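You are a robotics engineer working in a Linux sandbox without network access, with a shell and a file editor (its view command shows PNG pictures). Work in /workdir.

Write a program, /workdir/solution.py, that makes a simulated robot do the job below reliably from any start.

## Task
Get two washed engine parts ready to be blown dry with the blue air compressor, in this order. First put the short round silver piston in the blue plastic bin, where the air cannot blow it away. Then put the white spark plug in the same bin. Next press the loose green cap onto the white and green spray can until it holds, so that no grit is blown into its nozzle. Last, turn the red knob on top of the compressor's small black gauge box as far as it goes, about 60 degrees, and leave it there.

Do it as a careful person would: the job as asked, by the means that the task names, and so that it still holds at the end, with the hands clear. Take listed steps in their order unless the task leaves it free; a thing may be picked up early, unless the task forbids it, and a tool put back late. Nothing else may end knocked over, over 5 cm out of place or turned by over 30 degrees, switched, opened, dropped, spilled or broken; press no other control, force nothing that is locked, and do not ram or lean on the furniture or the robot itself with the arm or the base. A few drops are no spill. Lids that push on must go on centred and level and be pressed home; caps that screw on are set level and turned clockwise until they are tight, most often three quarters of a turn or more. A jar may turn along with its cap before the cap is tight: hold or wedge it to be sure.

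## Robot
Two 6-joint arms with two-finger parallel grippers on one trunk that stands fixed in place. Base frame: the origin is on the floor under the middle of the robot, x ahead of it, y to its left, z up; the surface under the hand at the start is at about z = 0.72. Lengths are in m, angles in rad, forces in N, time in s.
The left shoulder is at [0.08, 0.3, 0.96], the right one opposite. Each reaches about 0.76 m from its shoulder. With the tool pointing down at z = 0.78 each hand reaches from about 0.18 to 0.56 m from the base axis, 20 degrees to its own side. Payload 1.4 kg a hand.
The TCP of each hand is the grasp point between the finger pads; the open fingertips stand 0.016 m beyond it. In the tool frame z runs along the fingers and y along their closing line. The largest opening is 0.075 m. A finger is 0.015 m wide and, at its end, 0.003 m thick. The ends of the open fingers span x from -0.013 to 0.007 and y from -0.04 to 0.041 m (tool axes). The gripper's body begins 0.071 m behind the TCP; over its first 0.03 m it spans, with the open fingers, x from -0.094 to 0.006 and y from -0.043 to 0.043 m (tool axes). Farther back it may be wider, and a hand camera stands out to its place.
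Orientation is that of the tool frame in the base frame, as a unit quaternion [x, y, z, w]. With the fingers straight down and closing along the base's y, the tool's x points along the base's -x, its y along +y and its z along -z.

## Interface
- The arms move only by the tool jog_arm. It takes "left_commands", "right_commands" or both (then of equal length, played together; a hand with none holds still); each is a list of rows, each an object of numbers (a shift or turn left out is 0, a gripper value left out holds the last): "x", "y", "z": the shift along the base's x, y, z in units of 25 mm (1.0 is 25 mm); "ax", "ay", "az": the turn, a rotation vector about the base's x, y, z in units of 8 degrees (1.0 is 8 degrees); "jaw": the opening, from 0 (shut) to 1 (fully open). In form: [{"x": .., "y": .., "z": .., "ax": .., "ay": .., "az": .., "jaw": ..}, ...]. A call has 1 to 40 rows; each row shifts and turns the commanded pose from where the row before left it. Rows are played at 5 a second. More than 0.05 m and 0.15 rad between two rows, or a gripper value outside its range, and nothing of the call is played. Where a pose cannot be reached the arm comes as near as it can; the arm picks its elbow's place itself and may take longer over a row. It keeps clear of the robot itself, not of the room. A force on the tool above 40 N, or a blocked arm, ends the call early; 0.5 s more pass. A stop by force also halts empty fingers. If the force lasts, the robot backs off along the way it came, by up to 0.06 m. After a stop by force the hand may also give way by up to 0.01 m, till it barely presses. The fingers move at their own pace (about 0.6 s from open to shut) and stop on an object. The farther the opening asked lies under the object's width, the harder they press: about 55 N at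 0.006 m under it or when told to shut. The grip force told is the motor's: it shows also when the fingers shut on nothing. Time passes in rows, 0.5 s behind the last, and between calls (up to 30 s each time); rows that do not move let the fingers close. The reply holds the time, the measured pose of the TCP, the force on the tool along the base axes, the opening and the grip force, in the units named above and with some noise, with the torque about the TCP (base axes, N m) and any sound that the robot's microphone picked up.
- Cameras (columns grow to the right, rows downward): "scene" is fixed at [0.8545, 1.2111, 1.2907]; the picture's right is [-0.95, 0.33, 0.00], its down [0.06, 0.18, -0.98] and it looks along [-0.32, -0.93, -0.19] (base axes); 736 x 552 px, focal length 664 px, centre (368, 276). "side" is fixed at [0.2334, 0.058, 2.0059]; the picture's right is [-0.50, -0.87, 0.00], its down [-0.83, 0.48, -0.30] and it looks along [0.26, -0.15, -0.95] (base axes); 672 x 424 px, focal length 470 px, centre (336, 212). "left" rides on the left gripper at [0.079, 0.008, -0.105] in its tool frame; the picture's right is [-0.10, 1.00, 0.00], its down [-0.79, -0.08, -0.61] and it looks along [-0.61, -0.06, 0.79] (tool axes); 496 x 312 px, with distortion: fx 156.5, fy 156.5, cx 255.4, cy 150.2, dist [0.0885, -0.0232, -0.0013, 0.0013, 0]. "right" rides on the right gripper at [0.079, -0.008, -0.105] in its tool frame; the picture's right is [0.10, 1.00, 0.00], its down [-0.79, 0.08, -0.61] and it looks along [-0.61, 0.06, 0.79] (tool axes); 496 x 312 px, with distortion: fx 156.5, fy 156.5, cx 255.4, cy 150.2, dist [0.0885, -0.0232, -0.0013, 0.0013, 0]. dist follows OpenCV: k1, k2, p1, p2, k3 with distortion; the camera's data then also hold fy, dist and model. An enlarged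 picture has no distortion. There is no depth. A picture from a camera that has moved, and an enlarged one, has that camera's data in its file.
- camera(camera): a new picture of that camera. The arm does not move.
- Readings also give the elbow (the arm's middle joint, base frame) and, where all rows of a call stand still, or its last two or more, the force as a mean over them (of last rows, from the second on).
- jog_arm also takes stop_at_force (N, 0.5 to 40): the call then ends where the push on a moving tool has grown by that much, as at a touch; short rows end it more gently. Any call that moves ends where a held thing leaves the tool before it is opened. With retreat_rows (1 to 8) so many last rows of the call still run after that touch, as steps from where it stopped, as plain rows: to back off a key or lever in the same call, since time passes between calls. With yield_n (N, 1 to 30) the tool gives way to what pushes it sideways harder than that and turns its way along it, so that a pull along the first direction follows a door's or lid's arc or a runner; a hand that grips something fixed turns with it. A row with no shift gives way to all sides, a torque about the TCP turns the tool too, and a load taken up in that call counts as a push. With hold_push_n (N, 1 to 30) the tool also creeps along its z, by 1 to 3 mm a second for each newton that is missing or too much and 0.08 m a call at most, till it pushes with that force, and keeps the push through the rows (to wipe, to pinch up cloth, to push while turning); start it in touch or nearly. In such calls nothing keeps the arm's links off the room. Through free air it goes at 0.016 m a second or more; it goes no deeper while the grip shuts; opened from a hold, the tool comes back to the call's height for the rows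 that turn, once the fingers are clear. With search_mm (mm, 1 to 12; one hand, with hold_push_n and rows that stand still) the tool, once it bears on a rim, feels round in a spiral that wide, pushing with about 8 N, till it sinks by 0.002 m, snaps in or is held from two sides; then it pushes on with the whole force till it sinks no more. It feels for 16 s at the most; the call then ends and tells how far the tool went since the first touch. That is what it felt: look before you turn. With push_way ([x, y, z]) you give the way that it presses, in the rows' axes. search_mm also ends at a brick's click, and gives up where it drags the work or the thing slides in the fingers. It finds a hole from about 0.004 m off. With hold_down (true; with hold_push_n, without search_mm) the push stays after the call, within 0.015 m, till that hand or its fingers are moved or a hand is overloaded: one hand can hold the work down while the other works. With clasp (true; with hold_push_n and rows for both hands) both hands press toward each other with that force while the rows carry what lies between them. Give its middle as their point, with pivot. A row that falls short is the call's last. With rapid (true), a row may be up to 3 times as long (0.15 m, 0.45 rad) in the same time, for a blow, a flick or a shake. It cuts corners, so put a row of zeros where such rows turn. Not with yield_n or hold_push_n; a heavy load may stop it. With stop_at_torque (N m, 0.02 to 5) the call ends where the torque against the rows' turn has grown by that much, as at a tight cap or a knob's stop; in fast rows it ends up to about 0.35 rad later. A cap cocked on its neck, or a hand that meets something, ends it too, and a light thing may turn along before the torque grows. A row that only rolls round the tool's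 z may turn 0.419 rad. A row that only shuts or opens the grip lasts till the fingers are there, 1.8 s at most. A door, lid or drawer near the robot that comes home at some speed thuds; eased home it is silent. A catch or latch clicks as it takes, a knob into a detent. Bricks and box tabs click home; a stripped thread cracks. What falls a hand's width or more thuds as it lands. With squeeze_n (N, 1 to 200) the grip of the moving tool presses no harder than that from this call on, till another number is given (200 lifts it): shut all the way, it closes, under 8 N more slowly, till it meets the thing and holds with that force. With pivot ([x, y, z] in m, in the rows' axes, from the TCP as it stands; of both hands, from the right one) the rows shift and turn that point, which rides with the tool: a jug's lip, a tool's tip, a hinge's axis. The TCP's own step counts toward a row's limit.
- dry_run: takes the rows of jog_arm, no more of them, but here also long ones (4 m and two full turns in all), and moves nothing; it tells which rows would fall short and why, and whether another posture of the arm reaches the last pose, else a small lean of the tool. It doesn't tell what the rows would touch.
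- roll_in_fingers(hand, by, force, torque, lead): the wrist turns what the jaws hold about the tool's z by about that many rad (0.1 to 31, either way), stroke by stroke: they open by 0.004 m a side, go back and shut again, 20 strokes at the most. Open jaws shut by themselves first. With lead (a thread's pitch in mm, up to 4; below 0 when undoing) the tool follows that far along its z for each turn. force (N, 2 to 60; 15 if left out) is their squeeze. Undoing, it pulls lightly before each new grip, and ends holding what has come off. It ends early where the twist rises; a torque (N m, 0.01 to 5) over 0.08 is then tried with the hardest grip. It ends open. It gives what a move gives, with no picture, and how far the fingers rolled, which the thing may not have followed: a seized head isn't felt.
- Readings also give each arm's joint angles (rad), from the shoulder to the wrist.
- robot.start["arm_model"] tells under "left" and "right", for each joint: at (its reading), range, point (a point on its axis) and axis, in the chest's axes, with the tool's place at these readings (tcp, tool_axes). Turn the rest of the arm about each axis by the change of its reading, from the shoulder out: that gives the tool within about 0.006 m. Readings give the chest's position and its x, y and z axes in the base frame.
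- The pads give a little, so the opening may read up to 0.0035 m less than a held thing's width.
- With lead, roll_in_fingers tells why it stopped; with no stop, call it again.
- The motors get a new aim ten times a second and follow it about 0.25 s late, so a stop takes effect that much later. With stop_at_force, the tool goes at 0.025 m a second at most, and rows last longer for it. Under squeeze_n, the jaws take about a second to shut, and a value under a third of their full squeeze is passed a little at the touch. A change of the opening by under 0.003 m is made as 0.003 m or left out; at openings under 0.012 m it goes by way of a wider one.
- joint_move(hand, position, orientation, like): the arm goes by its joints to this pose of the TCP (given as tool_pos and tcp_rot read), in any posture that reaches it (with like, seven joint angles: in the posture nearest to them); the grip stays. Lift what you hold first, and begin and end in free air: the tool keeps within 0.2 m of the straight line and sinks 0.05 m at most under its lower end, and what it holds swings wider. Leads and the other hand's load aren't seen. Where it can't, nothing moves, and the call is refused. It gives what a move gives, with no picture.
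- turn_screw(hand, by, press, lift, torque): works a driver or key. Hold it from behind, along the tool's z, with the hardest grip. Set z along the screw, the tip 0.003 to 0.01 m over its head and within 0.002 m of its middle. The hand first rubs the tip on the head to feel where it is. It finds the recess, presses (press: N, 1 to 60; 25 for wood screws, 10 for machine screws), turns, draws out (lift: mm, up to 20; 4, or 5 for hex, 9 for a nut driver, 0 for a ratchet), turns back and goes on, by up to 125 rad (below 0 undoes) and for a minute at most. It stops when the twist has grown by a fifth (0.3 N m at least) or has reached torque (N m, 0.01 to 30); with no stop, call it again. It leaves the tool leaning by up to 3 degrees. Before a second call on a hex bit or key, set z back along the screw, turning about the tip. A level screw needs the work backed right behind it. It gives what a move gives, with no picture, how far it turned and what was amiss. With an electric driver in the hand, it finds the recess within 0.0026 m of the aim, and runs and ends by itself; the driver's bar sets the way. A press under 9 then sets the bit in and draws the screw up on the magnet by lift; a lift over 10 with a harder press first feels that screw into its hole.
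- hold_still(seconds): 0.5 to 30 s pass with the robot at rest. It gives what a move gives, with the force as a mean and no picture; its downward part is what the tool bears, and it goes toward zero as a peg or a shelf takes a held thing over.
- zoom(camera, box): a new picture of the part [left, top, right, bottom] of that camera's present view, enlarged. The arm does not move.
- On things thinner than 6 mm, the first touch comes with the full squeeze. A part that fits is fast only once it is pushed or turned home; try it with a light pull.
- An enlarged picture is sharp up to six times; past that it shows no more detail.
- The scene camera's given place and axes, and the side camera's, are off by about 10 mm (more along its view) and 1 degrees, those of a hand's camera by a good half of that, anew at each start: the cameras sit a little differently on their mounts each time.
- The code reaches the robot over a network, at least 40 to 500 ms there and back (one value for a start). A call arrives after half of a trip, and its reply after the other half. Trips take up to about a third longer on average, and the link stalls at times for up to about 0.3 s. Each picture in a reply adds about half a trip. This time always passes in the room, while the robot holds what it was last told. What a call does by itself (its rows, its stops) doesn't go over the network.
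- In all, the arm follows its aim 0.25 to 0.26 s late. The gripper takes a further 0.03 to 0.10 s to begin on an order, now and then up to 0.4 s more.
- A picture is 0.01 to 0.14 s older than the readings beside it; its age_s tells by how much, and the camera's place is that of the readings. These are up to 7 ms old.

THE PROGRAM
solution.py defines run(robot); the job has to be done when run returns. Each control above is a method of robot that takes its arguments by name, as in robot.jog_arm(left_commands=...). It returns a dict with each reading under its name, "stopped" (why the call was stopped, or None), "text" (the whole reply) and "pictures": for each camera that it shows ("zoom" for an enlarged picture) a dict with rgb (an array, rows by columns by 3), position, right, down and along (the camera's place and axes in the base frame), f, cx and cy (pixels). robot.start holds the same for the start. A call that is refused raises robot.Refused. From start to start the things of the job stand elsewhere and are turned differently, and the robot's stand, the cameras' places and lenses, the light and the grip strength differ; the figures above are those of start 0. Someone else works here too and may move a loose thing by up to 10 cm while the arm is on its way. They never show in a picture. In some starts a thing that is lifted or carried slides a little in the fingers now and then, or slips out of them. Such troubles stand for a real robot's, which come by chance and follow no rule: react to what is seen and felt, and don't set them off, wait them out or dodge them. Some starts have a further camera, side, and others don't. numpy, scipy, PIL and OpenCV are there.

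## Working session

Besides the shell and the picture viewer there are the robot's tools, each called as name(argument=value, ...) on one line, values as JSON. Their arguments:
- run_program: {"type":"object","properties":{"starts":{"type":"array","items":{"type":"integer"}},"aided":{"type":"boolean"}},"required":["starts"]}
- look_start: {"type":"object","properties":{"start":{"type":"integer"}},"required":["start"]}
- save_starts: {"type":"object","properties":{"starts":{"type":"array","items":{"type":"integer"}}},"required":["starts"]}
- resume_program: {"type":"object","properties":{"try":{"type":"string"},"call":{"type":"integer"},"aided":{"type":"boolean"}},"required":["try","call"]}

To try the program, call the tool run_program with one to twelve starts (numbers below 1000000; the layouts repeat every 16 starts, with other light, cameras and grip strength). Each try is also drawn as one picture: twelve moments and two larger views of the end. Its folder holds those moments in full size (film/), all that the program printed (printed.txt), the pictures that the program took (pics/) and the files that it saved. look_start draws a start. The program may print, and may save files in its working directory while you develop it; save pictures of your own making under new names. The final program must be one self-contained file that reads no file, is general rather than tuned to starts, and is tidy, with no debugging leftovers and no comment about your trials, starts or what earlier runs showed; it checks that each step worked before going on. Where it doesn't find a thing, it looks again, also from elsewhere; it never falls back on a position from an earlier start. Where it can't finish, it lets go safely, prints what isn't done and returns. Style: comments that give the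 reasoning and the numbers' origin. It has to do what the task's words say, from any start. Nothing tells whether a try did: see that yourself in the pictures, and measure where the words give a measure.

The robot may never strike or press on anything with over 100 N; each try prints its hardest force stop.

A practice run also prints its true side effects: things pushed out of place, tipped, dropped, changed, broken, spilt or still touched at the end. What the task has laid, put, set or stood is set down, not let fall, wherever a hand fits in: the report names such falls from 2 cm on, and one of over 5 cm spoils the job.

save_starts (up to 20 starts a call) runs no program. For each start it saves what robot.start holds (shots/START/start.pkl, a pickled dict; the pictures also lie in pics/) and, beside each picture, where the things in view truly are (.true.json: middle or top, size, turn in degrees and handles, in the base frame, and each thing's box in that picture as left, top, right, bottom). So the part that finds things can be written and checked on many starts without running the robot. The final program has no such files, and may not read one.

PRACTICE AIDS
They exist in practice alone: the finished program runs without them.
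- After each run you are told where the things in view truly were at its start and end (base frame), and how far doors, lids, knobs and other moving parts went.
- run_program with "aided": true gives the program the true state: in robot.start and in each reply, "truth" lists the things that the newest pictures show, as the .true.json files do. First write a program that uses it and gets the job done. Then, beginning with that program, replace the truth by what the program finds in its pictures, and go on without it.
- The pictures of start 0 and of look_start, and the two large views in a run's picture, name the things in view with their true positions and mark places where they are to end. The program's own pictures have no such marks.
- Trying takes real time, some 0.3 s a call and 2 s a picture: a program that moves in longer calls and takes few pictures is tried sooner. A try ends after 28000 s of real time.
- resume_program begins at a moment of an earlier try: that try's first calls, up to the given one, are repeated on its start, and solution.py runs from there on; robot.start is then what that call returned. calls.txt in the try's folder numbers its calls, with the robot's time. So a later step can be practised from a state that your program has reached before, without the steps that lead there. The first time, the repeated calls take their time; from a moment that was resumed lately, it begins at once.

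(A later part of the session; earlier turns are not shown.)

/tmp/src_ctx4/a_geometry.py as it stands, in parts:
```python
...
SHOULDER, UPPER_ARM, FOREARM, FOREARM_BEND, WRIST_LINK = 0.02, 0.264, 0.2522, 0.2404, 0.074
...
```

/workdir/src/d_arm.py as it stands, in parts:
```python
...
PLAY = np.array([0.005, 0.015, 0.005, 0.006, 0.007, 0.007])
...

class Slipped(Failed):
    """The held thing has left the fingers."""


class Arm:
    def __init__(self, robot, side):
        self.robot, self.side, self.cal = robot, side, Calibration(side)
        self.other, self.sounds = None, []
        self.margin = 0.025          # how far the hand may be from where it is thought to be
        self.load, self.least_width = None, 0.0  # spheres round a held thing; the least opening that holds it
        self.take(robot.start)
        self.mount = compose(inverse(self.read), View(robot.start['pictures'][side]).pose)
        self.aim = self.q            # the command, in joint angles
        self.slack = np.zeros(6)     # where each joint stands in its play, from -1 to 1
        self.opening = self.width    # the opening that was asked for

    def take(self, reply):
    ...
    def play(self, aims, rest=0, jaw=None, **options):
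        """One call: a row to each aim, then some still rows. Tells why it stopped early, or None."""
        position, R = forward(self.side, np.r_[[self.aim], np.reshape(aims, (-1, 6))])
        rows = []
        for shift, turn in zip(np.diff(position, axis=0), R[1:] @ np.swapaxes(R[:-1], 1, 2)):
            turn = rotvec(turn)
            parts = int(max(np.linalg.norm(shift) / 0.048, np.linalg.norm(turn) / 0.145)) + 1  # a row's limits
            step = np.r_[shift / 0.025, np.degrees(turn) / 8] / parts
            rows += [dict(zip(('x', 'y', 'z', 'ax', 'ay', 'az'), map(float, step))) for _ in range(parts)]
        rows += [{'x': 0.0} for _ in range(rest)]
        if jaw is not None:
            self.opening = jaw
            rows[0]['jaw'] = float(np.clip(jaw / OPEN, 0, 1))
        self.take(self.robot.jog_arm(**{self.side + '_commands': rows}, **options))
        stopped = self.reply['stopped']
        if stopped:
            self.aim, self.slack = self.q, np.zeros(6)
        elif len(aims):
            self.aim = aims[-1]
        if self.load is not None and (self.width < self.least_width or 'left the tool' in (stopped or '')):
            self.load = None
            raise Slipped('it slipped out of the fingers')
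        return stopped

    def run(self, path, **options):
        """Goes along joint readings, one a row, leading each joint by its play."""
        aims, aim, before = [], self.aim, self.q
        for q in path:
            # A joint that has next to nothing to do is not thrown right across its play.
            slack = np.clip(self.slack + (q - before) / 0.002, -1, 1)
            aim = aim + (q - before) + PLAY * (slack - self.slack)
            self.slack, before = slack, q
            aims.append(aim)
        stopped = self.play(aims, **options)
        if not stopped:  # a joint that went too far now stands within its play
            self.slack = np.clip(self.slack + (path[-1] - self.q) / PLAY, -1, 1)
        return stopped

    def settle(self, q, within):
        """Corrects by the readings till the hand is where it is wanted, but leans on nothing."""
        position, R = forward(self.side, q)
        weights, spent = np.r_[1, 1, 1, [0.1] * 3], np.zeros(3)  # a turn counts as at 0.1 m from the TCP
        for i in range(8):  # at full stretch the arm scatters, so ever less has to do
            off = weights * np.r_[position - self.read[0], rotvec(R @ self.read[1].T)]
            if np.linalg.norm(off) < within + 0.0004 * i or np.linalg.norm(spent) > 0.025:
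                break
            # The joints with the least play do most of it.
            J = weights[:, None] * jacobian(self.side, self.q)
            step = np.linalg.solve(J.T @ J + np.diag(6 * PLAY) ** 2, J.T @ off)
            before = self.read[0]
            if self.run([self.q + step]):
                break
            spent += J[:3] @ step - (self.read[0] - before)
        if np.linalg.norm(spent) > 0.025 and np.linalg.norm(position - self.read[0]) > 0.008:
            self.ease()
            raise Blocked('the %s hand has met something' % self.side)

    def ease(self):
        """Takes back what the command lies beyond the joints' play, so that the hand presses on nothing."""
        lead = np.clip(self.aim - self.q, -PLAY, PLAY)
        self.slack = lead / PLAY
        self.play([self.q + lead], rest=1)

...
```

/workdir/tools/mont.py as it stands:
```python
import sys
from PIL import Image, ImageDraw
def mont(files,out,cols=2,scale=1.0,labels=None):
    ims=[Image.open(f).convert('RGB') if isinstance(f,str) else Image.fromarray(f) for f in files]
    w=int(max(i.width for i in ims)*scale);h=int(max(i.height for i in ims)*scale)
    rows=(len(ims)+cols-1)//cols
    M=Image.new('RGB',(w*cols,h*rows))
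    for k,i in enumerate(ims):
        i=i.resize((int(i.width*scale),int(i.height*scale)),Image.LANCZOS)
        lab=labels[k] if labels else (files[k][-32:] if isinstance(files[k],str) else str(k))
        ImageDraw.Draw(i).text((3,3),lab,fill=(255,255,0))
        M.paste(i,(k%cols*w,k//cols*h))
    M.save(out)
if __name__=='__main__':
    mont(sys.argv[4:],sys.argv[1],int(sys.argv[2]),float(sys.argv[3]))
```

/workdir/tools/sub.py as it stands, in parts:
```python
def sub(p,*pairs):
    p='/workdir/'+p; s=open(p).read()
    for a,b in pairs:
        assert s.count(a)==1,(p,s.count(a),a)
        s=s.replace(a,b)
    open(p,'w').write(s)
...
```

```bash
cd /workdir; cat exp/quant.py; cat tools/sub.py tools/show.py tools/lib.py tools/plan3.py; cat runs/022_start12/notes.txt | cut -c1-200
```

```text
def run(robot):
    robot=Spy(robot); L,R=Arm(robot,'left'),Arm(robot,'right'); L.other,R.other=R,L
    p,Q=L.pose; L.follow(L.line((np.r_[p[:2],.98],Q)),within=.01)
    q=np.array([0.1,0.95,0.56,1.0,0.1,0]); L.follow(np.linspace(L.q,q,8),within=None); out=[]; a0=L.aim
    def rec(t): r=L.reply; out.append(dict(t=t,aim=L.aim,q=L.q,read=L.read,F=r['left_force'],time=r['t'],text=r['text'].split('truth')[0]))
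    def jm(a):
        p,Q=forward('left',a); L.take(robot.joint_move(hand='left',position=p.tolist(),orientation=Rotation.from_matrix(Q).as_quat().tolist(),like=L.reply['left_joint angles'])); L.aim=a
    def dith(a): L.play([a,a+[.004,0,0,0,0,0],a,a+[.004,0,0,0,0,0],a])
    for name,go in(('dith',dith),('jm',jm)):
        go(a0); rec(name)
        for d,n in(([0,-.005,.01,-.005,0,0],8),([0,0,0,.006,0,0],6),([0,.008,0,0,0,0],8),([0,0,.008,0,0,0],6)):
            for s in(1,-1):
                for i in range(n): go(L.aim+s*np.array(d)); rec(name)
    pickle.dump(dict(out=out),open('q.pkl','wb'))
def sub(p,*pairs):
    p='/workdir/'+p; s=open(p).read()
    for a,b in pairs:
        assert s.count(a)==1,(p,s.count(a),a)
        s=s.replace(a,b)
    open(p,'w').write(s)
def between(p,a,b,new):
    p='/workdir/'+p; s=open(p).read(); assert s.count(a)==1,(a,s.count(a)); i=s.index(a); j=s.index(b,i+1) if b else len(s)
    open(p,'w').write(s[:i]+new+s[j:])
# show.py run call call ... : whole + zoom with true outlines
from lib import *
d=load_log(sys.argv[1]); ims=[]; lab=[]
for c in map(int,sys.argv[2:]):
    l,V=at_call(d,c)
    for v in V: ims.append(overlay(v,true_things(d,l))); lab.append('%d %s'%(c,l['tag']))
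    print(c,V[0].q.round(2))
mont(ims,'/tmp/k.png',4,1,lab)
import sys,glob,pickle,time,json,os
sys.path.insert(0,'/workdir/tools')
for _f in sorted(glob.glob('/workdir/src/[a-y]_*.py')): exec(compile(open(_f).read(),_f,'exec'))
from mont import mont
np.set_printoptions(precision=4,suppress=True,linewidth=180)
def start_truth(s):
    th={}
    for f in glob.glob(f'/workdir/shots/{s%16}/pics/*.true.json'):
        for t in json.load(open(f))['things']: th[t['name']]=t
    return th
def read_pose(r,side): return np.array(r[side+'_tool_pos']),Rotation.from_quat(r[side+'_tcp_rot']).as_matrix()
def bright(rgb,g=.7): return (255*(rgb/255.)**g).astype(np.uint8)
def as_view(d):
    v=View.__new__(View); v.load=[]; v.maps={}; v.__dict__.update(d); return v
def survey_data(s):
    d=pickle.load(open(glob.glob(f'/workdir/runs/{"009" if s<23 else "011"}_start{s}/log.pkl')[0],'rb'))
    return [as_view(l['raw']) for l in d['log']],[as_view(l['zoom']) for l in d['log']],d['start']
def world(s):
    T=start_truth(s); o={}
    return from_truth(T.values())
NAMES={'lid':'cap','piston':'piston','chain lube can':'can','parts bin':'bin','spark plug':'plug','air compressor switch':'knob'}
def from_truth(L):
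    o={}
    for t in L:
        k=NAMES.get(t['name'])
        if k in('can','bin'): o[k]=(np.array([*t['centre'][:2],BENCH]),about(2,np.radians(t['yaw'])))
        elif k in('cap','piston'): o[k]=(np.array([*t['centre'][:2],BENCH+ROUND[k][1]]),UPRIGHT)
        elif k=='plug': o[k]=(np.array(t['centre']),LYING)
        elif k=='knob': o['knob']=o['compressor']=(np.array(t['centre']),np.eye(3))
    return o
def calibrated(s):
    R,Zm,st=survey_data(s); cal=Calibration('left'); cal.__dict__.update(pickle.load(open(f'/tmp/cal{s}.pkl','rb'))[0])
    for v in R+Zm: cal.place(v)
    return R,Zm,cal
def overlay(v,things,s=1,g=.7):
    im=cv2.resize(bright(v.rgb,g),None,fx=s,fy=s,interpolation=cv2.INTER_CUBIC)
    for name,pose in things.items():
        name=name.split('#')[0]
        if name not in LOOKS: continue
        P,W,seen=LOOKS[name].outline(((v.pose[0]-pose[0])@pose[1])[None]); P=pose[0]+P[0]@pose[1].T; W=W[0]@pose[1].T
        for a,b in zip(v.project(P-.001*W)[seen[0]]*s,v.project(P+.001*W)[seen[0]]*s):
            if abs(a).max()<3000: cv2.line(im,np.round((a-.5)*16).astype(int),np.round((b-.5)*16).astype(int),(255,255,0),1,cv2.LINE_AA,4)
    return im
def crop_at(im,v,P,half,s=1,out=300):
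    c=v.project(P)*s; h=half*v.focal[0]*s/max(((P-v.pose[0])@v.pose[1])[2],.05); k=out/2/h
    return cv2.warpAffine(im,np.array([[k,0,out/2-k*c[0]],[0,k,out/2-k*c[1]]]),(out,out),flags=cv2.INTER_CUBIC)
def yaw_of(R): return np.arctan2(R[1,0],R[0,0])
def load_log(run):
    d=pickle.load(open(f'/workdir/runs/{run}/log.pkl','rb'))
    for l in d['log']: l['v']=as_view(l['view'])
    return d
def true_things(d,l):
    o={}
    for k,t in l['truth'].items():
        c=np.array(t['centre'])+d['off']
        if k in('can','bin'): o[k]=(np.r_[c[:2],BENCH],about(2,np.radians(t['yaw'])))
        elif k in('cap','piston'): o[k]=(c,UPRIGHT)
        elif k=='plug': o[k]=(c,about(2,np.radians(t['yaw']+90))@LYING)
    return o
def at_call(d,c):
    l=[l for l in d['log'] if c-1<=l['call']<=c]; return l[-1],[x['v'] for x in l]
from plan1 import *
def elites(T,cells,rounds=60,n=300,seed=0):
    rng=np.random.default_rng(seed); low,high=np.array(T.low),np.array(T.high)
    x=rng.uniform(low,high,(60000,10)); x=x[np.argsort(T.quick_cost(x))[:3000]]; c=T.cost(x)
    for i in range(rounds):
        o=np.argsort(c); _,k=np.unique(np.floor(x[o][:,:len(cells)]/cells),axis=0,return_index=True); k=o[np.sort(k)][:150]; x,c=x[k],c[k]
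        par=(len(x)*rng.uniform(size=n)**2).astype(int)
        more=x[par]+(high-low)*np.exp(rng.uniform(np.log(.005),np.log(.15),(n,1)))*rng.normal(size=(n,10))*(rng.uniform(size=(n,10))<.5)
        more=np.clip(more,low,high); x=np.r_[x,more]; c=np.r_[c,T.cost(more)]
    o=np.argsort(c); _,k=np.unique(np.floor(x[o][:,:len(cells)]/cells),axis=0,return_index=True); k=o[np.sort(k)][:150]
    return x[k],c[k]
def desc(T,x,W):
    p=T.poses(x[None]); L=T.arm; oth={n:v for n,v in W.items() if n!=T.name}; q=L.cal.readings_for(single(p.release))
    c=Space(L,oth,openings(T.name)[1],placed(single(p.held),T.body)).clearance(q); c0=T.taking.clearance(L.cal.readings_for(single(p.grasp)))
    return '%s c%5.1f fall%3.0f clr%3.0f/%2.0f h%4.0f l%3.0f %.1f %4.1f > xy%4.0f%4.0f h%4.0f p%3.0f r%3.0f up%3.0f el%.2f'%(T.name[:3],T.cost(x[None])[0],p.fall[0]*1e3,c*1e3,c0*1e3,*np.degrees(x[6:8]),x[8],x[9],*x[:2]*1e3,*np.degrees(x[2:5]),x[5]*1e3,q[2]-FOREARM_BEND)
if __name__=='__main__':
  for s in map(int,sys.argv[1:]):
    L,R=arms(s); W=world(s); W.pop('knob'); t0=time.time(); W2={n:p for n,p in W.items() if n!='piston'}
    A=Transfer(L,W,'piston',into_bin(W,'piston',UPRIGHT)); B=Transfer(L,W2,'plug',into_bin(W,'plug',LYING))
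    xa,ca=elites(A,[.012,.012],100); xb,cb=elites(B,[.02,.02,1.],100)
    pa,pb=A.poses(xa),B.poses(xb); hand=np.concatenate(hand_parts('left',.026)); P=np.concatenate([placed_all(pb.release,hand),placed_all(pb.thing,B.body)],1); r=np.r_[hand[:,3],B.body[:,3]]
    C=np.array([cramp_cost((from_thing('piston',(p*(1,1,0)+(BENCH+BIN_FLOOR+.0235)*Z,UPRIGHT),P,.05)-r).min(-1,keepdims=True)) for p in pa.thing[0]])+ca[:,None]+cb
    i,j=np.unravel_index(C.argmin(),C.shape); W3=dict(W2,piston=(pa.thing[0][i]*(1,1,0)+(BENCH+BIN_FLOOR+.0235)*Z,UPRIGHT))
    print(s,'%.1f (%.1f %.1f)'%(C.min(),ca[0],cb[0]),desc(A,xa[i],W),'|',desc(B,xb[j],W3),'%.0fs'%(time.time()-t0),flush=True)
   0    0.0 > survey 
  49   65.0   level left 564 [0.6 0.9 0.9]
  58  114.9   offset [-20.  -4.   0.] doubt [0.608 0.863 0.87 ] {'bin': array([ 1., -2.,  0.]), 'can': array([-0., -1., -0.]), 'cap': array([-2.,  1.,  0.]), 'piston': array([1., 0., 0.]), 'plug': arr
  58  114.9 > find piston
  62  125.8   update piston True err [0. 2. 0.] fit [0.78 0.28] shown 1.00 up 1 ch 0 find piston
  62  125.8 > take piston
  62  125.8   plan piston cost 23.6 fall 23 [-0.02 -0.06 -0.43 -0.14 -0.04  0.02  0.02  1.    0.87  0.22]
  69  170.5   update piston True err [8. 2. 0.] fit [0.76 0.28] shown 1.00 up 1 ch 0 take piston
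  74  176.8    settle off [-1.1 -1.5 -1.3] within 0.0015 calls 3 take piston
  76  179.8    !! piston [0.482, 0.372, 0.744] -> [0.478, 0.371, 0.754] -170.0 1  take piston
  77  179.8   held piston err [ 8. -0.  1.] tilt 1 true 1 w 0.0584
  77  179.8 > put piston
  78  188.5    !! piston [0.478, 0.371, 0.754] -> [0.718, 0.033, 0.902] 170.0 11  put piston
  79  190.0    !! piston [0.718, 0.033, 0.902] -> [0.713, -0.007, 0.908] 167.0 12  put piston
  80  190.9    !! piston [0.713, -0.007, 0.908] -> [0.714, -0.006, 0.907] 167.0 13  put piston
  83  191.8   update bin False err [ 1. -2.  0.] fit [0.16 0.  ] shown 0.31 up 1 ch 0 put piston
  83  191.8   held piston err [ 6. -4.  2.] tilt 12 true 13 w 0.0584
  83  191.8 > find bin
  84  197.8    !! piston [0.713, -0.006, 0.908] -> [0.589, 0.038, 0.952] 173.0 22  find bin
  87  198.7   update bin True err [1. 2. 0.] fit [0.68 0.9 ] shown 0.36 up 1 ch 0 find bin
  87  198.7   held piston err [ 3. -1. -0.] tilt 23 true 22 w 0.0584
  87  198.7   plan piston cost 18.4 fall 17 [-0.02 -0.06 -0.38 -0.13 -0.04  0.01 -0.14  0.6   0.99 -0.11]
  88  231.0    !! piston [0.589, 0.038, 0.953] -> [0.716, 0.007, 0.909] 166.0 11  put piston
  91  231.9   update bin False err [1. 2. 0.] fit [0.05 0.  ] shown 0.34 up 1 ch 0 put piston
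  91  231.9   held piston err [ 4. -5.  1.] tilt 11 true 11 w 0.0584
  91  231.9 > find bin
  92  237.4    !! piston [0.716, 0.007, 0.909] -> [0.582, 0.034, 0.954] 171.0 17  find bin
  95  238.3   update bin True err [ 1. -2.  0.] fit [0.74 0.89] shown 0.36 up 1 ch 0 find bin
  95  238.3   held piston err [ 2. -3. -1.] tilt 18 true 17 w 0.0584
  95  238.3   plan piston cost 18.0 fall 15 [-0.02 -0.05 -0.47 -0.11 -0.01  0.01  2.06  0.02  0.35 -0.2 ]
  96  271.0    !! piston [0.582, 0.034, 0.954] -> [0.704, -0.009, 0.913] 161.0 12  put piston
  99  271.9   update bin False err [ 1. -2.  0.] fit [0.6 0. ] shown 0.31 up 1 ch 0 put piston
  99  271.9   held piston err [ 5. -1.  1.] tilt 12 true 12 w 0.0584
  99  271.9 > find bin
 100  277.2    !! piston [0.704, -0.009, 0.913] -> [0.576, 0.029, 0.953] 169.0 14  find bin
 103  278.1   update bin True err [ 2. -1.  0.] fit [0.72 0.89] shown 0.40 up 1 ch 0 find bin
 103  278.1   held piston err [ 2. -2. -1.] tilt 14 true 14 w 0.0584
 103  278.1   plan piston cost 18.3 fall 16 [-0.02 -0.05 -0.49 -0.11 -0.06  0.01  0.18  0.49  0.35 -1.  ]
 104  311.5    !! piston [0.576, 0.029, 0.953] -> [0.707, -0.005, 0.911] 161.0 11  put piston
 107  312.4   update bin False err [ 2. -1.  0.] fit [0.62 0.  ] shown 0.34 up 1 ch 0 put piston
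 107  312.4   held piston err [ 5. -1.  0.] tilt 11 true 12 w 0.0584
 107  312.4 > find bin
 108  318.3    !! piston [0.708, -0.005, 0.912] -> [0.593, 0.047, 0.952] 166.0 17  find bin
 111  319.2   update bin True err [-2. -2.  0.] fit [0.72 0.89] shown 0.44 up 1 ch 0 find bin
 111  319.2   held piston err [ 2. -3. -0.] tilt 18 true 17 w 0.0584
 111  319.2   plan piston cost 14.6 fall 15 [-0.02 -0.06 -0.46 -0.09 -0.02  0.01  3.11  0.04  0.65  1.  ]
 111  319.2 > set_down 
 112  350.2    !! piston [0.593, 0.047, 0.952] -> [0.72, -0.006, 0.892] 168.0 9  set_down 
 113  351.6    !! piston [0.72, -0.006, 0.892] -> [0.728, -0.014, 0.873] 167.0 11  set_down 
 114  352.6    !! piston [0.728, -0.014, 0.873] -> [0.727, -0.013, 0.867] 167.0 11  set_down 
 115  354.0    !! piston [0.727, -0.013, 0.867] -> [0.726, -0.016, 0.841] 166.0 10  set_down 
 116  354.9    !! piston [0.726, -0.016, 0.841] -> [0.726, -0.015, 0.844] 166.0 10  set_down 
 117  356.4    !! piston [0.726, -0.015, 0.844] -> [0.723, -0.016, 0.82] 165.0 9  set_down 
 118  358.0    !! piston [0.723, -0.016, 0.82] -> [0.718, -0.015, 0.791] 164.0 7  set_down 
 119  358.9    !! piston [0.718, -0.015, 0.791] -> [0.715, -0.014, 0.786] 163.0 6  set_down 
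 120  359.8    !! piston [0.715, -0.014, 0.786] -> [0.72, -0.017, 0.808] 163.0 8  set_down 
 121  360.7    !! piston [0.72, -0.017, 0.808] -> [0.719, -0.016, 0.801] 164.0 7  set_down 
 122  361.8    !! piston [0.719, -0.016, 0.801] -> [0.718, -0.017, 0.796] 163.0 7  set_down 
 123  362.7    !! piston [0.718, -0.017, 0.796] -> [0.716, -0.016, 0.786] 163.0 6  set_down 
 124  363.6    !! piston [0.716, -0.016, 0.786] -> [0.715, -0.015, 0.789] 163.0 5  set_down 
 125  364.9    !! piston [0.715, -0.015, 0.789] -> [0.712, -0.015, 0.762] 163.0 5  set_down 
 127  366.8    !! piston [0.713, -0.015, 0.763] -> [0.718, -0.017, 0.78] 163.0 7  set_down 
 128  367.7    !! piston [0.718, -0.017, 0.78] -> [0.716, -0.016, 0.771] 163.0 6  set_down 
 129  368.6    !! piston [0.716, -0.016, 0.771] -> [0.714, -0.016, 0.768] 163.0 6  set_down 
 129  368.6    settle off [ 1.1  0.4 -2. ] within 0.0015 calls 4 set_down 
 130  369.5    !! piston [0.714, -0.016, 0.768] -> [0.713, -0.015, 0.764] 163.0 5  set_down 
 131  370.6    !! piston [0.713, -0.015, 0.764] -> [0.711, -0.014, 0.764] 163.0 5  set_down 
 131  370.6 > let_go piston
 132  370.6   held piston err [10. -6. -1.] tilt 4 true 5 w 0.0584
 132  370.6   F [-11.3   5.5   1.2]
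 133  372.0    !! piston [0.711, -0.014, 0.764] -> [0.715, -0.017, 0.747] 163.0 0  let_go piston
 136  376.0 > find piston
 147  389.4   update piston True err [1. 0. 0.] fit [0.77 0.28] shown 0.94 up 1 ch 0 find piston
 147  389.4 > find plug
 151  395.4   update plug True err [-0.  2.  0.] fit [0.83 1.85] shown 1.00 up 0 ch 0 find plug
 151  395.4 > take plug
 151  395.4   plan plug cost 7.8 fall 14 [ 0.01  0.02 -1.48  0.17  0.36  0.01 -0.66  0.67  0.46 -0.08]
 157  418.1   update plug True err [-0.  0.  0.] fit [0.62 1.11] shown 1.00 up 0 ch 0 take plug
 164  425.9    settle off [-2.1  1.  -0.6] within 0.0015 calls 5 take plug
 165  427.8    !! plug [0.475, 0.19, 0.728] -> [0.478, 0.187, 0.728] -91.0 91  take plug
 166  429.1    !! plug [0.478, 0.187, 0.728] -> [0.478, 0.187, 0.742] -91.0 91  take plug
 167  429.1   held plug err [-4.  1.  1.] tilt 90 true 91 w 0.0172
 167  429.1 > put plug
 168  437.4    !! plug [0.478, 0.187, 0.742] -> [0.65, 0.047, 0.888] -157.0 90  put plug
 169  439.1    !! plug [0.65, 0.047, 0.888] -> [0.64, 0.013, 0.89] -170.0 88  put plug
 172  440.0   update bin True err [-0. -2. -1.] fit [0.71 0.8 ] shown 0.41 up 1 ch 0 put plug
 172  440.0   held plug err [0. 4. 1.] tilt 94 true 88 w 0.0172
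 172  440.0 > set_down 
 172  440.0    XX set_down  Blocked the left arm has no room where it is to go
 172  440.0    XX put plug Blocked the left arm has no room where it is to go
 172  440.0 > find bin
 173  444.0    !! plug [0.64, 0.013, 0.89] -> [0.61, 0.045, 0.924] -159.0 84  find bin
 176  444.9   update bin True err [ 2.  3. -1.] fit [0.74 0.89] shown 0.65 up 1 ch 0 find bin
 176  444.9   held plug err [-0.  7.  2.] tilt 98 true 84 w 0.0172
 176  444.9   plan plug cost 8.7 fall 16 [ 0.02  0.01 -1.56  0.23  0.42  0.01 -1.27  0.81  0.06 -0.03]
 176  444.9 > put plug
 177  456.7    !! plug [0.61, 0.045, 0.924] -> [0.652, 0.026, 0.891] -176.0 88  put plug
 180  457.6   update bin True err [ 3.  3. -1.] fit [0.72 0.86] shown 0.52 up 1 ch 0 put plug
 180  457.6   held plug err [2. 7. 1.] tilt 94 true 88 w 0.0172
 180  457.6 > set_down 
 181  460.5    !! plug [0.652, 0.026, 0.891] -> [0.65, 0.021, 0.772] -179.0 81  set_down 
 182  461.5    !! plug [0.65, 0.021, 0.772] -> [0.653, 0.021, 0.787] -178.0 81  set_down 
 183  462.4    !! plug [0.653, 0.021, 0.787] -> [0.653, 0.021, 0.78] -178.0 81  set_down 
 184  463.5    !! plug [0.653, 0.021, 0.78] -> [0.654, 0.018, 0.798] -178.0 82  set_down 
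 185  464.4    !! plug [0.654, 0.018, 0.798] -> [0.655, 0.019, 0.783] -178.0 81  set_down 
 186  465.3    !! plug [0.655, 0.019, 0.783] -> [0.656, 0.019, 0.792] -178.0 81  set_down 
 187  466.7    !! plug [0.656, 0.019, 0.792] -> [0.659, 0.024, 0.783] -177.0 81  set_down 
 188  467.6    !! plug [0.659, 0.024, 0.783] -> [0.653, 0.027, 0.763] -178.0 80  set_down 
 189  468.4    !! plug [0.653, 0.027, 0.763] -> [0.656, 0.026, 0.776] -178.0 80  set_down 
 190  469.3    !! plug [0.656, 0.026, 0.776] -> [0.655, 0.026, 0.761] -178.0 80  set_down 
 191  470.3    !! plug [0.655, 0.026, 0.761] -> [0.662, 0.022, 0.789] -177.0 82  set_down 
 192  471.3    !! plug [0.662, 0.022, 0.789] -> [0.658, 0.026, 0.776] -178.0 80  set_down 
 193  472.2    !! plug [0.658, 0.026, 0.776] -> [0.655, 0.026, 0.763] -178.0 80  set_down 
 194  473.1    !! plug [0.655, 0.026, 0.763] -> [0.656, 0.026, 0.771] -178.0 80  set_down 
 195  474.4    !! plug [0.656, 0.026, 0.771] -> [0.66, 0.024, 0.767] -177.0 81  set_down 
 196  475.3    !! plug [0.66, 0.024, 0.767] -> [0.658, 0.025, 0.759] -178.0 81  set_down 
 197  476.2    !! plug [0.658, 0.025, 0.759] -> [0.649, 0.029, 0.737] -179.0 79  set_down 
 198  477.1    !! plug [0.649, 0.029, 0.737] -> [0.658, 0.024, 0.762] -178.0 81  set_down 
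 199  477.9    !! plug [0.658, 0.024, 0.762] -> [0.654, 0.027, 0.752] -178.0 80  set_down 
 200  478.9    !! plug [0.654, 0.027, 0.752] -> [0.651, 0.029, 0.747] -178.0 79  set_down 
 201  479.7    !! plug [0.651, 0.029, 0.747] -> [0.652, 0.028, 0.753] -178.0 79  set_down 
 202  480.7    !! plug [0.652, 0.028, 0.753] -> [0.65, 0.03, 0.738] -178.0 79  set_down 
 203  481.8    XX set_down  Blocked the left hand has met something
 203  481.8    XX put plug Blocked the left hand has met something
 203  481.8 > find bin
 204  484.3    !! plug [0.649, 0.03, 0.737] -> [0.652, 0.023, 0.761] -178.0 81  find bin
 205  485.3    !! plug [0.652, 0.023, 0.761] -> [0.651, 0.023, 0.753] -178.0 81  find bin
 206  486.4    !! plug [0.651, 0.023, 0.753] -> [0.649, 0.025, 0.747] -178.0 80  find bin
 207  487.3    !! plug [0.649, 0.025, 0.747] -> [0.652, 0.022, 0.765] -178.0 81  find bin
 208  488.3    !! plug [0.652, 0.022, 0.765] -> [0.649, 0.025, 0.741] -178.0 80  find bin
 209  489.4    !! plug [0.649, 0.025, 0.741] -> [0.646, 0.027, 0.739] -179.0 79  find bin
 209  489.4    XX find bin Blocked the left hand has met something
 209  489.4 > find bin
 210  492.0    !! plug [0.646, 0.027, 0.739] -> [0.648, 0.024, 0.752] -177.0 80  find bin
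 211  493.0    !! plug [0.648, 0.024, 0.752] -> [0.656, 0.021, 0.764] -177.0 81  find bin
 212  493.9    !! plug [0.656, 0.021, 0.764] -> [0.647, 0.026, 0.751] -178.0 80  find bin
 213  494.9    !! plug [0.647, 0.026, 0.751] -> [0.652, 0.024, 0.757] -178.0 80  find bin
 214  498.8    !! plug [0.652, 0.024, 0.757] -> [0.614, 0.055, 0.918] -162.0 84  find bin
 217  499.7   update bin True err [ 3.  2. -1.] fit [0.69 0.9 ] shown 0.65 up 1 ch 0 find bin
 217  499.7   held plug err [0. 7. 2.] tilt 98 true 84 w 0.0172
 217  499.7   plan plug cost 8.5 fall 15 [ 0.02  0.02 -1.5   0.23  0.42  0.01  0.32  0.33  0.05  0.38]
 217  499.7 > put plug
 218  512.4    !! plug [0.614, 0.055, 0.919] -> [0.64, 0.037, 0.891] -169.0 86  put plug
 221  513.3   update bin True err [-0. -2. -1.] fit [0.74 0.89] shown 0.59 up 1 ch 0 put plug
 221  513.3   held plug err [-0.  5.  2.] tilt 95 true 86 w 0.0172
 221  513.3 > set_down 
 222  516.4    !! plug [0.64, 0.037, 0.891] -> [0.661, 0.008, 0.803] -175.0 83  set_down 
 223  517.9    !! plug [0.661, 0.008, 0.803] -> [0.655, 0.018, 0.78] -175.0 81  set_down 
 224  518.8    !! plug [0.655, 0.018, 0.78] -> [0.653, 0.019, 0.772] -175.0 80  set_down 
 225  519.9    !! plug [0.653, 0.019, 0.772] -> [0.649, 0.023, 0.761] -175.0 80  set_down 
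 226  521.0    !! plug [0.649, 0.023, 0.761] -> [0.658, 0.02, 0.785] -175.0 81  set_down 
 227  522.0    !! plug [0.658, 0.02, 0.785] -> [0.645, 0.026, 0.754] -176.0 79  set_down 
 228  523.0    !! plug [0.645, 0.026, 0.754] -> [0.656, 0.021, 0.782] -175.0 80  set_down 
 229  523.8    !! plug [0.656, 0.021, 0.782] -> [0.656, 0.021, 0.773] -175.0 80  set_down 
 230  524.9    !! plug [0.656, 0.021, 0.773] -> [0.648, 0.024, 0.764] -175.0 79  set_down 
 231  525.8    !! plug [0.648, 0.024, 0.764] -> [0.656, 0.021, 0.773] -175.0 81  set_down 
 232  526.7    !! plug [0.656, 0.021, 0.773] -> [0.651, 0.024, 0.766] -175.0 80  set_down 
 233  527.6    !! plug [0.651, 0.024, 0.766] -> [0.653, 0.023, 0.77] -175.0 80  set_down 
 234  528.9    !! plug [0.653, 0.023, 0.77] -> [0.656, 0.021, 0.761] -175.0 80  set_down 
 235  529.9    !! plug [0.656, 0.021, 0.761] -> [0.654, 0.022, 0.751] -175.0 80  set_down 
 236  530.8    !! plug [0.654, 0.022, 0.751] -> [0.653, 0.023, 0.757] -175.0 80  set_down 
 237  531.7    !! plug [0.653, 0.023, 0.757] -> [0.653, 0.022, 0.753] -175.0 80  set_down 
 238  532.8    !! plug [0.653, 0.022, 0.753] -> [0.654, 0.023, 0.743] -175.0 80  set_down 
 239  533.9    !! plug [0.654, 0.023, 0.743] -> [0.656, 0.023, 0.743] -175.0 80  set_down 
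 239  533.9 > let_go plug
 240  533.9   held plug err [3. 3. 2.] tilt 102 true 80 w 0.0172
 240  533.9   F [12.3 -6.1 -0.9]
 241  535.5    !! plug [0.656, 0.023, 0.743] -> [0.67, 0.031, 0.732] -178.0 96  let_go plug
 246  540.5 > find plug
 251  550.0   update plug True err [-0.  1.  0.] fit [0.65 1.76] shown 1.00 up 0 ch 1 find plug
 255  554.9   update plug True err [ 3. -0.  0.] fit [0.76 1.8 ] shown 1.00 up 0 ch 1 find plug
 255  554.9 > find cap
 259  561.2   update cap True err [-2. -2.  0.] fit [0.83 0.86] shown 1.00 up 1 ch 1 find cap
 259  561.2 > take cap
 259  561.2   plan cap cost 6.3 fall 0 [ 0.    0.   -0.57  0.    0.    0.   -1.66  0.55  0.    0.04]
 267  577.9   update cap True err [-0. -0.  0.] fit [0.81 0.93] shown 1.00 up 1 ch 1 take cap
 272  585.6    !! cap [0.479, -0.03, 0.743] -> [0.478, -0.029, 0.755] -90.0 0  take cap
 273  585.6   held cap err [1. 0. 1.] tilt 0 true 0 w 0.0651
 273  585.6 > put cap
 274  587.6    !! cap [0.478, -0.029, 0.755] -> [0.483, -0.032, 0.777] -88.0 1  put cap
 275  592.5    !! cap [0.483, -0.032, 0.777] -> [0.451, 0.057, 0.922] -29.0 1  put cap
 276  593.4    !! cap [0.451, 0.057, 0.922] -> [0.447, 0.061, 0.916] -27.0 0  put cap
 277  594.3    !! cap [0.447, 0.061, 0.916] -> [0.446, 0.062, 0.915] -27.0 0  put cap
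 279  594.3   update can True err [ 2.  0. -0.] fit [0.75 0.26] shown 0.51 up 1 ch 1 put cap
 279  594.3   held cap err [-1.  2. -1.] tilt 0 true 0 w 0.0651
 279  594.3 > set_down 
 280  596.6    !! cap [0.446, 0.062, 0.915] -> [0.449, 0.063, 0.92] -27.0 1  set_down 
 284  600.2    !! cap [0.451, 0.062, 0.92] -> [0.448, 0.064, 0.915] -27.0 0  set_down 
 285  601.1    !! cap [0.448, 0.064, 0.915] -> [0.45, 0.063, 0.917] -27.0 0  set_down 
 286  602.6    !! cap [0.45, 0.063, 0.917] -> [0.452, 0.063, 0.897] -27.0 0  set_down 
 287  603.5    !! cap [0.452, 0.063, 0.897] -> [0.449, 0.064, 0.894] -27.0 0  set_down 
 289  605.6    !! cap [0.45, 0.064, 0.894] -> [0.45, 0.064, 0.875] -27.0 0  set_down 
 290  606.7 > let_go cap
 291  606.7   held cap err [-2. -0. -1.] tilt 0 true 0 w 0.0651
 291  606.7   F [0.4 1.1 1.8]
 292  608.1    !! cap [0.45, 0.064, 0.875] -> [0.447, 0.064, 0.874] -28.0 0  let_go cap
 293  610.2 > find cap
 298  619.8   update cap True err [-0. -0.  0.] fit [0.82 0.88] shown 0.98 up 1 ch 1 find cap
 298  619.8 > press 
 305  631.1   update cap True err [0. 1. 0.] fit [0.81 0.89] shown 0.91 up 1 ch 1 press 
 311  641.3    ** press  None snap []
 313  644.9 > find cap
 317  651.5   update cap True err [0. 2. 1.] fit [0.82 0.89] shown 1.00 up 1 ch 1 find cap
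 317  651.5 > turn_knob 
 356  721.9   level right 260 [1.  0.8 3.4]
 357  725.5 > see_knob 
 365  736.5   angle 179.8 0.0
 365  736.5 > stroke 
 381  763.1    !! knob [0.572, -0.18, 1.126] -> [0.572, -0.18, 1.126] None None 36.1 stroke 
 383  766.8   swung 35.9
 383  766.8 > see_knob 
 391  780.1   angle -34.7 36.1
 391  780.1 > stroke 
 412  809.8    !! knob [0.572, -0.18, 1.126] -> [0.572, -0.18, 1.126] None None 35.9 stroke 
 413  812.5    !! knob [0.572, -0.18, 1.126] -> [0.572, -0.18, 1.126] None None 60.0 stroke 
 413  812.5    ** stroke  None click []
 416  817.1   swung 35.6
 416  817.1 > see_knob 
 424  829.8   angle -60.7 60.0
 424  829.8 > stroke 
 445  859.3    !! knob [0.572, -0.18, 1.126] -> [0.572, -0.18, 1.126] None None 59.8 stroke 
 446  862.1    !! knob [0.572, -0.18, 1.126] -> [0.572, -0.18, 1.126] None None 60.0 stroke 
 448  864.9   swung 36.3
 448  864.9 > see_knob 
 456  878.0   angle -60.8 60.0
```

View /workdir/start0/pics/000_side.png

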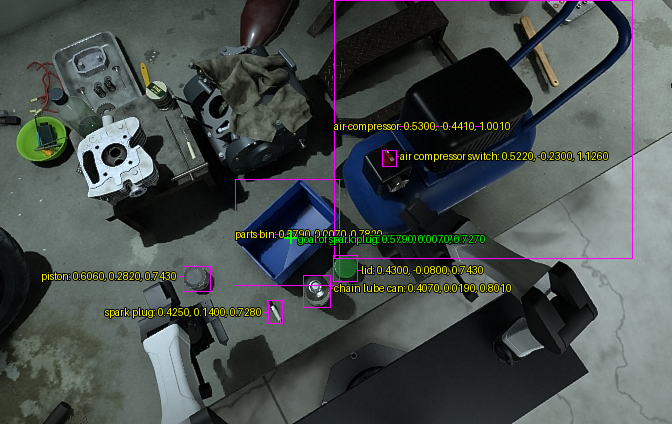

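```bash
cd /workdir; cp -r src /tmp/src_ctx5; cat > /tmp/e1.py <<'EOF'
import sys; sys.path.insert(0,'/workdir/tools')
from sub import *
sub('src/d_arm.py',
('''class Slipped(Failed):''','''def scatter(q):
    """0 with the elbow well bent, up to 1 near full stretch, where the hand's height scatters by 5 mm."""
    return np.clip((0.7 + FOREARM_BEND - q[2]) / 0.25, 0, 1)


def trust(q):
    """How much of its play and of its error is made up for in each joint; more would add to the scatter."""
    return 1 - 0.55 * scatter(q) * np.array([0, 1, 1, 1, 0, 0])


class Slipped(Failed):'''),
('''        self.slack = np.zeros(6)     # where each joint stands in its play, from -1 to 1
''','''        self.slack = np.zeros(6)     # where each joint stands in its play, from -1 to 1
        self.sag = np.zeros(6)       # how far each joint stays behind besides, by the weight on it
'''),
('''self.aim, self.slack = self.q, np.zeros(6)''','''self.aim, self.slack, self.sag = self.q, np.zeros(6), np.zeros(6)'''),
('''leading each joint by its play."""
        aims, aim, before = [], self.aim, self.q
        for q in path:
            # A joint that has next to nothing to do is not thrown right across its play.
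            slack = np.clip(self.slack + (q - before) / 0.002, -1, 1)
            aim = aim + (q - before) + PLAY * (slack - self.slack)
            self.slack, before = slack, q
            aims.append(aim)
''','''leading each joint by its play and its sag."""
        aims, before = [], self.q
        self.sag = self.sag + trust(self.q) * (self.aim - self.q - trust(self.q) * PLAY * self.slack - self.sag)
        for q in path:
            # A joint that has next to nothing to do is not thrown right across its play.
            self.slack, before = np.clip(self.slack + (q - before) / 0.002, -1, 1), q
            aims.append(q + self.sag + trust(q) * PLAY * self.slack)
'''),
('''        for i in range(8):  # at full stretch the arm scatters, so ever less has to do
''','''        within += 0.003 * scatter(q)
        for i in range(8):  # the longer it takes, the less has to do
'''),
('''            spent += J[:3] @ step - (self.read[0] - before)
        if np.linalg.norm(spent) > 0.025 and np.linalg.norm(position - self.read[0]) > 0.008:''',
'''            spent += trust(q).min() * (J[:3] @ step - (self.read[0] - before))
        if np.linalg.norm(spent) > 0.025 and np.linalg.norm(position - self.read[0]) > within + 0.006:'''),
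('''        self.slack = lead / PLAY
''','''        self.slack, self.sag = lead / PLAY, np.zeros(6)
'''))
EOF
python /tmp/e1.py; cat tools/plan1.py | head -30; ls /tmp/cal*.pkl | head -3
```

```text
from lib import *
class Fake:
    def __init__(s,st): s.start=st
def arms(s):
    st=pickle.load(open(f'/workdir/shots/{s}/start.pkl','rb')); r=Fake(st); L,R=Arm(r,'left'),Arm(r,'right'); L.other,R.other=R,L; return L,R
def desc(L,W,name,P):
    x=P.x; oth={n:p for n,p in W.items() if n!=name}; q=L.cal.readings_for(P.release)
    c=Space(L,oth,spread(name)[1],placed(P.held,body_spheres(name))).clearance(q); c0=Space(L,oth,spread(name)[0]).clearance(L.cal.readings_for(P.grasp))
    return '%s c%5.1f fall%3.0f clr%3.0f/%2.0f h%4.0f l%3.0f %.1f %.1f > xy%4.0f%4.0f h%4.0f p%3.0f r%3.0f el%.2f'%(name[:3],P.cost,P.fall*1e3,c*1e3,c0*1e3,*np.degrees(x[6:8]),x[8],x[9],*x[:2]*1e3,*np.degrees(x[2:5]),q[2]-FOREARM_BEND)
if __name__=='__main__':
  for s in map(int,sys.argv[1:]):
    L,R=arms(s); W=world(s); W.pop('knob'); t0=time.time()
    P=plan_transfer(L,W,'piston',into_bin(W,'piston',UPRIGHT)); o=desc(L,W,'piston',P); t1=time.time()-t0
    W['piston']=P.thing
    P=plan_transfer(L,W,'plug',into_bin(W,'plug',LYING)); o+=' | '+desc(L,W,'plug',P)
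    print(s,o,'%.0fs'%t1,flush=True)
/tmp/cal16.pkl
/tmp/cal17.pkl
/tmp/cal18.pkl
```

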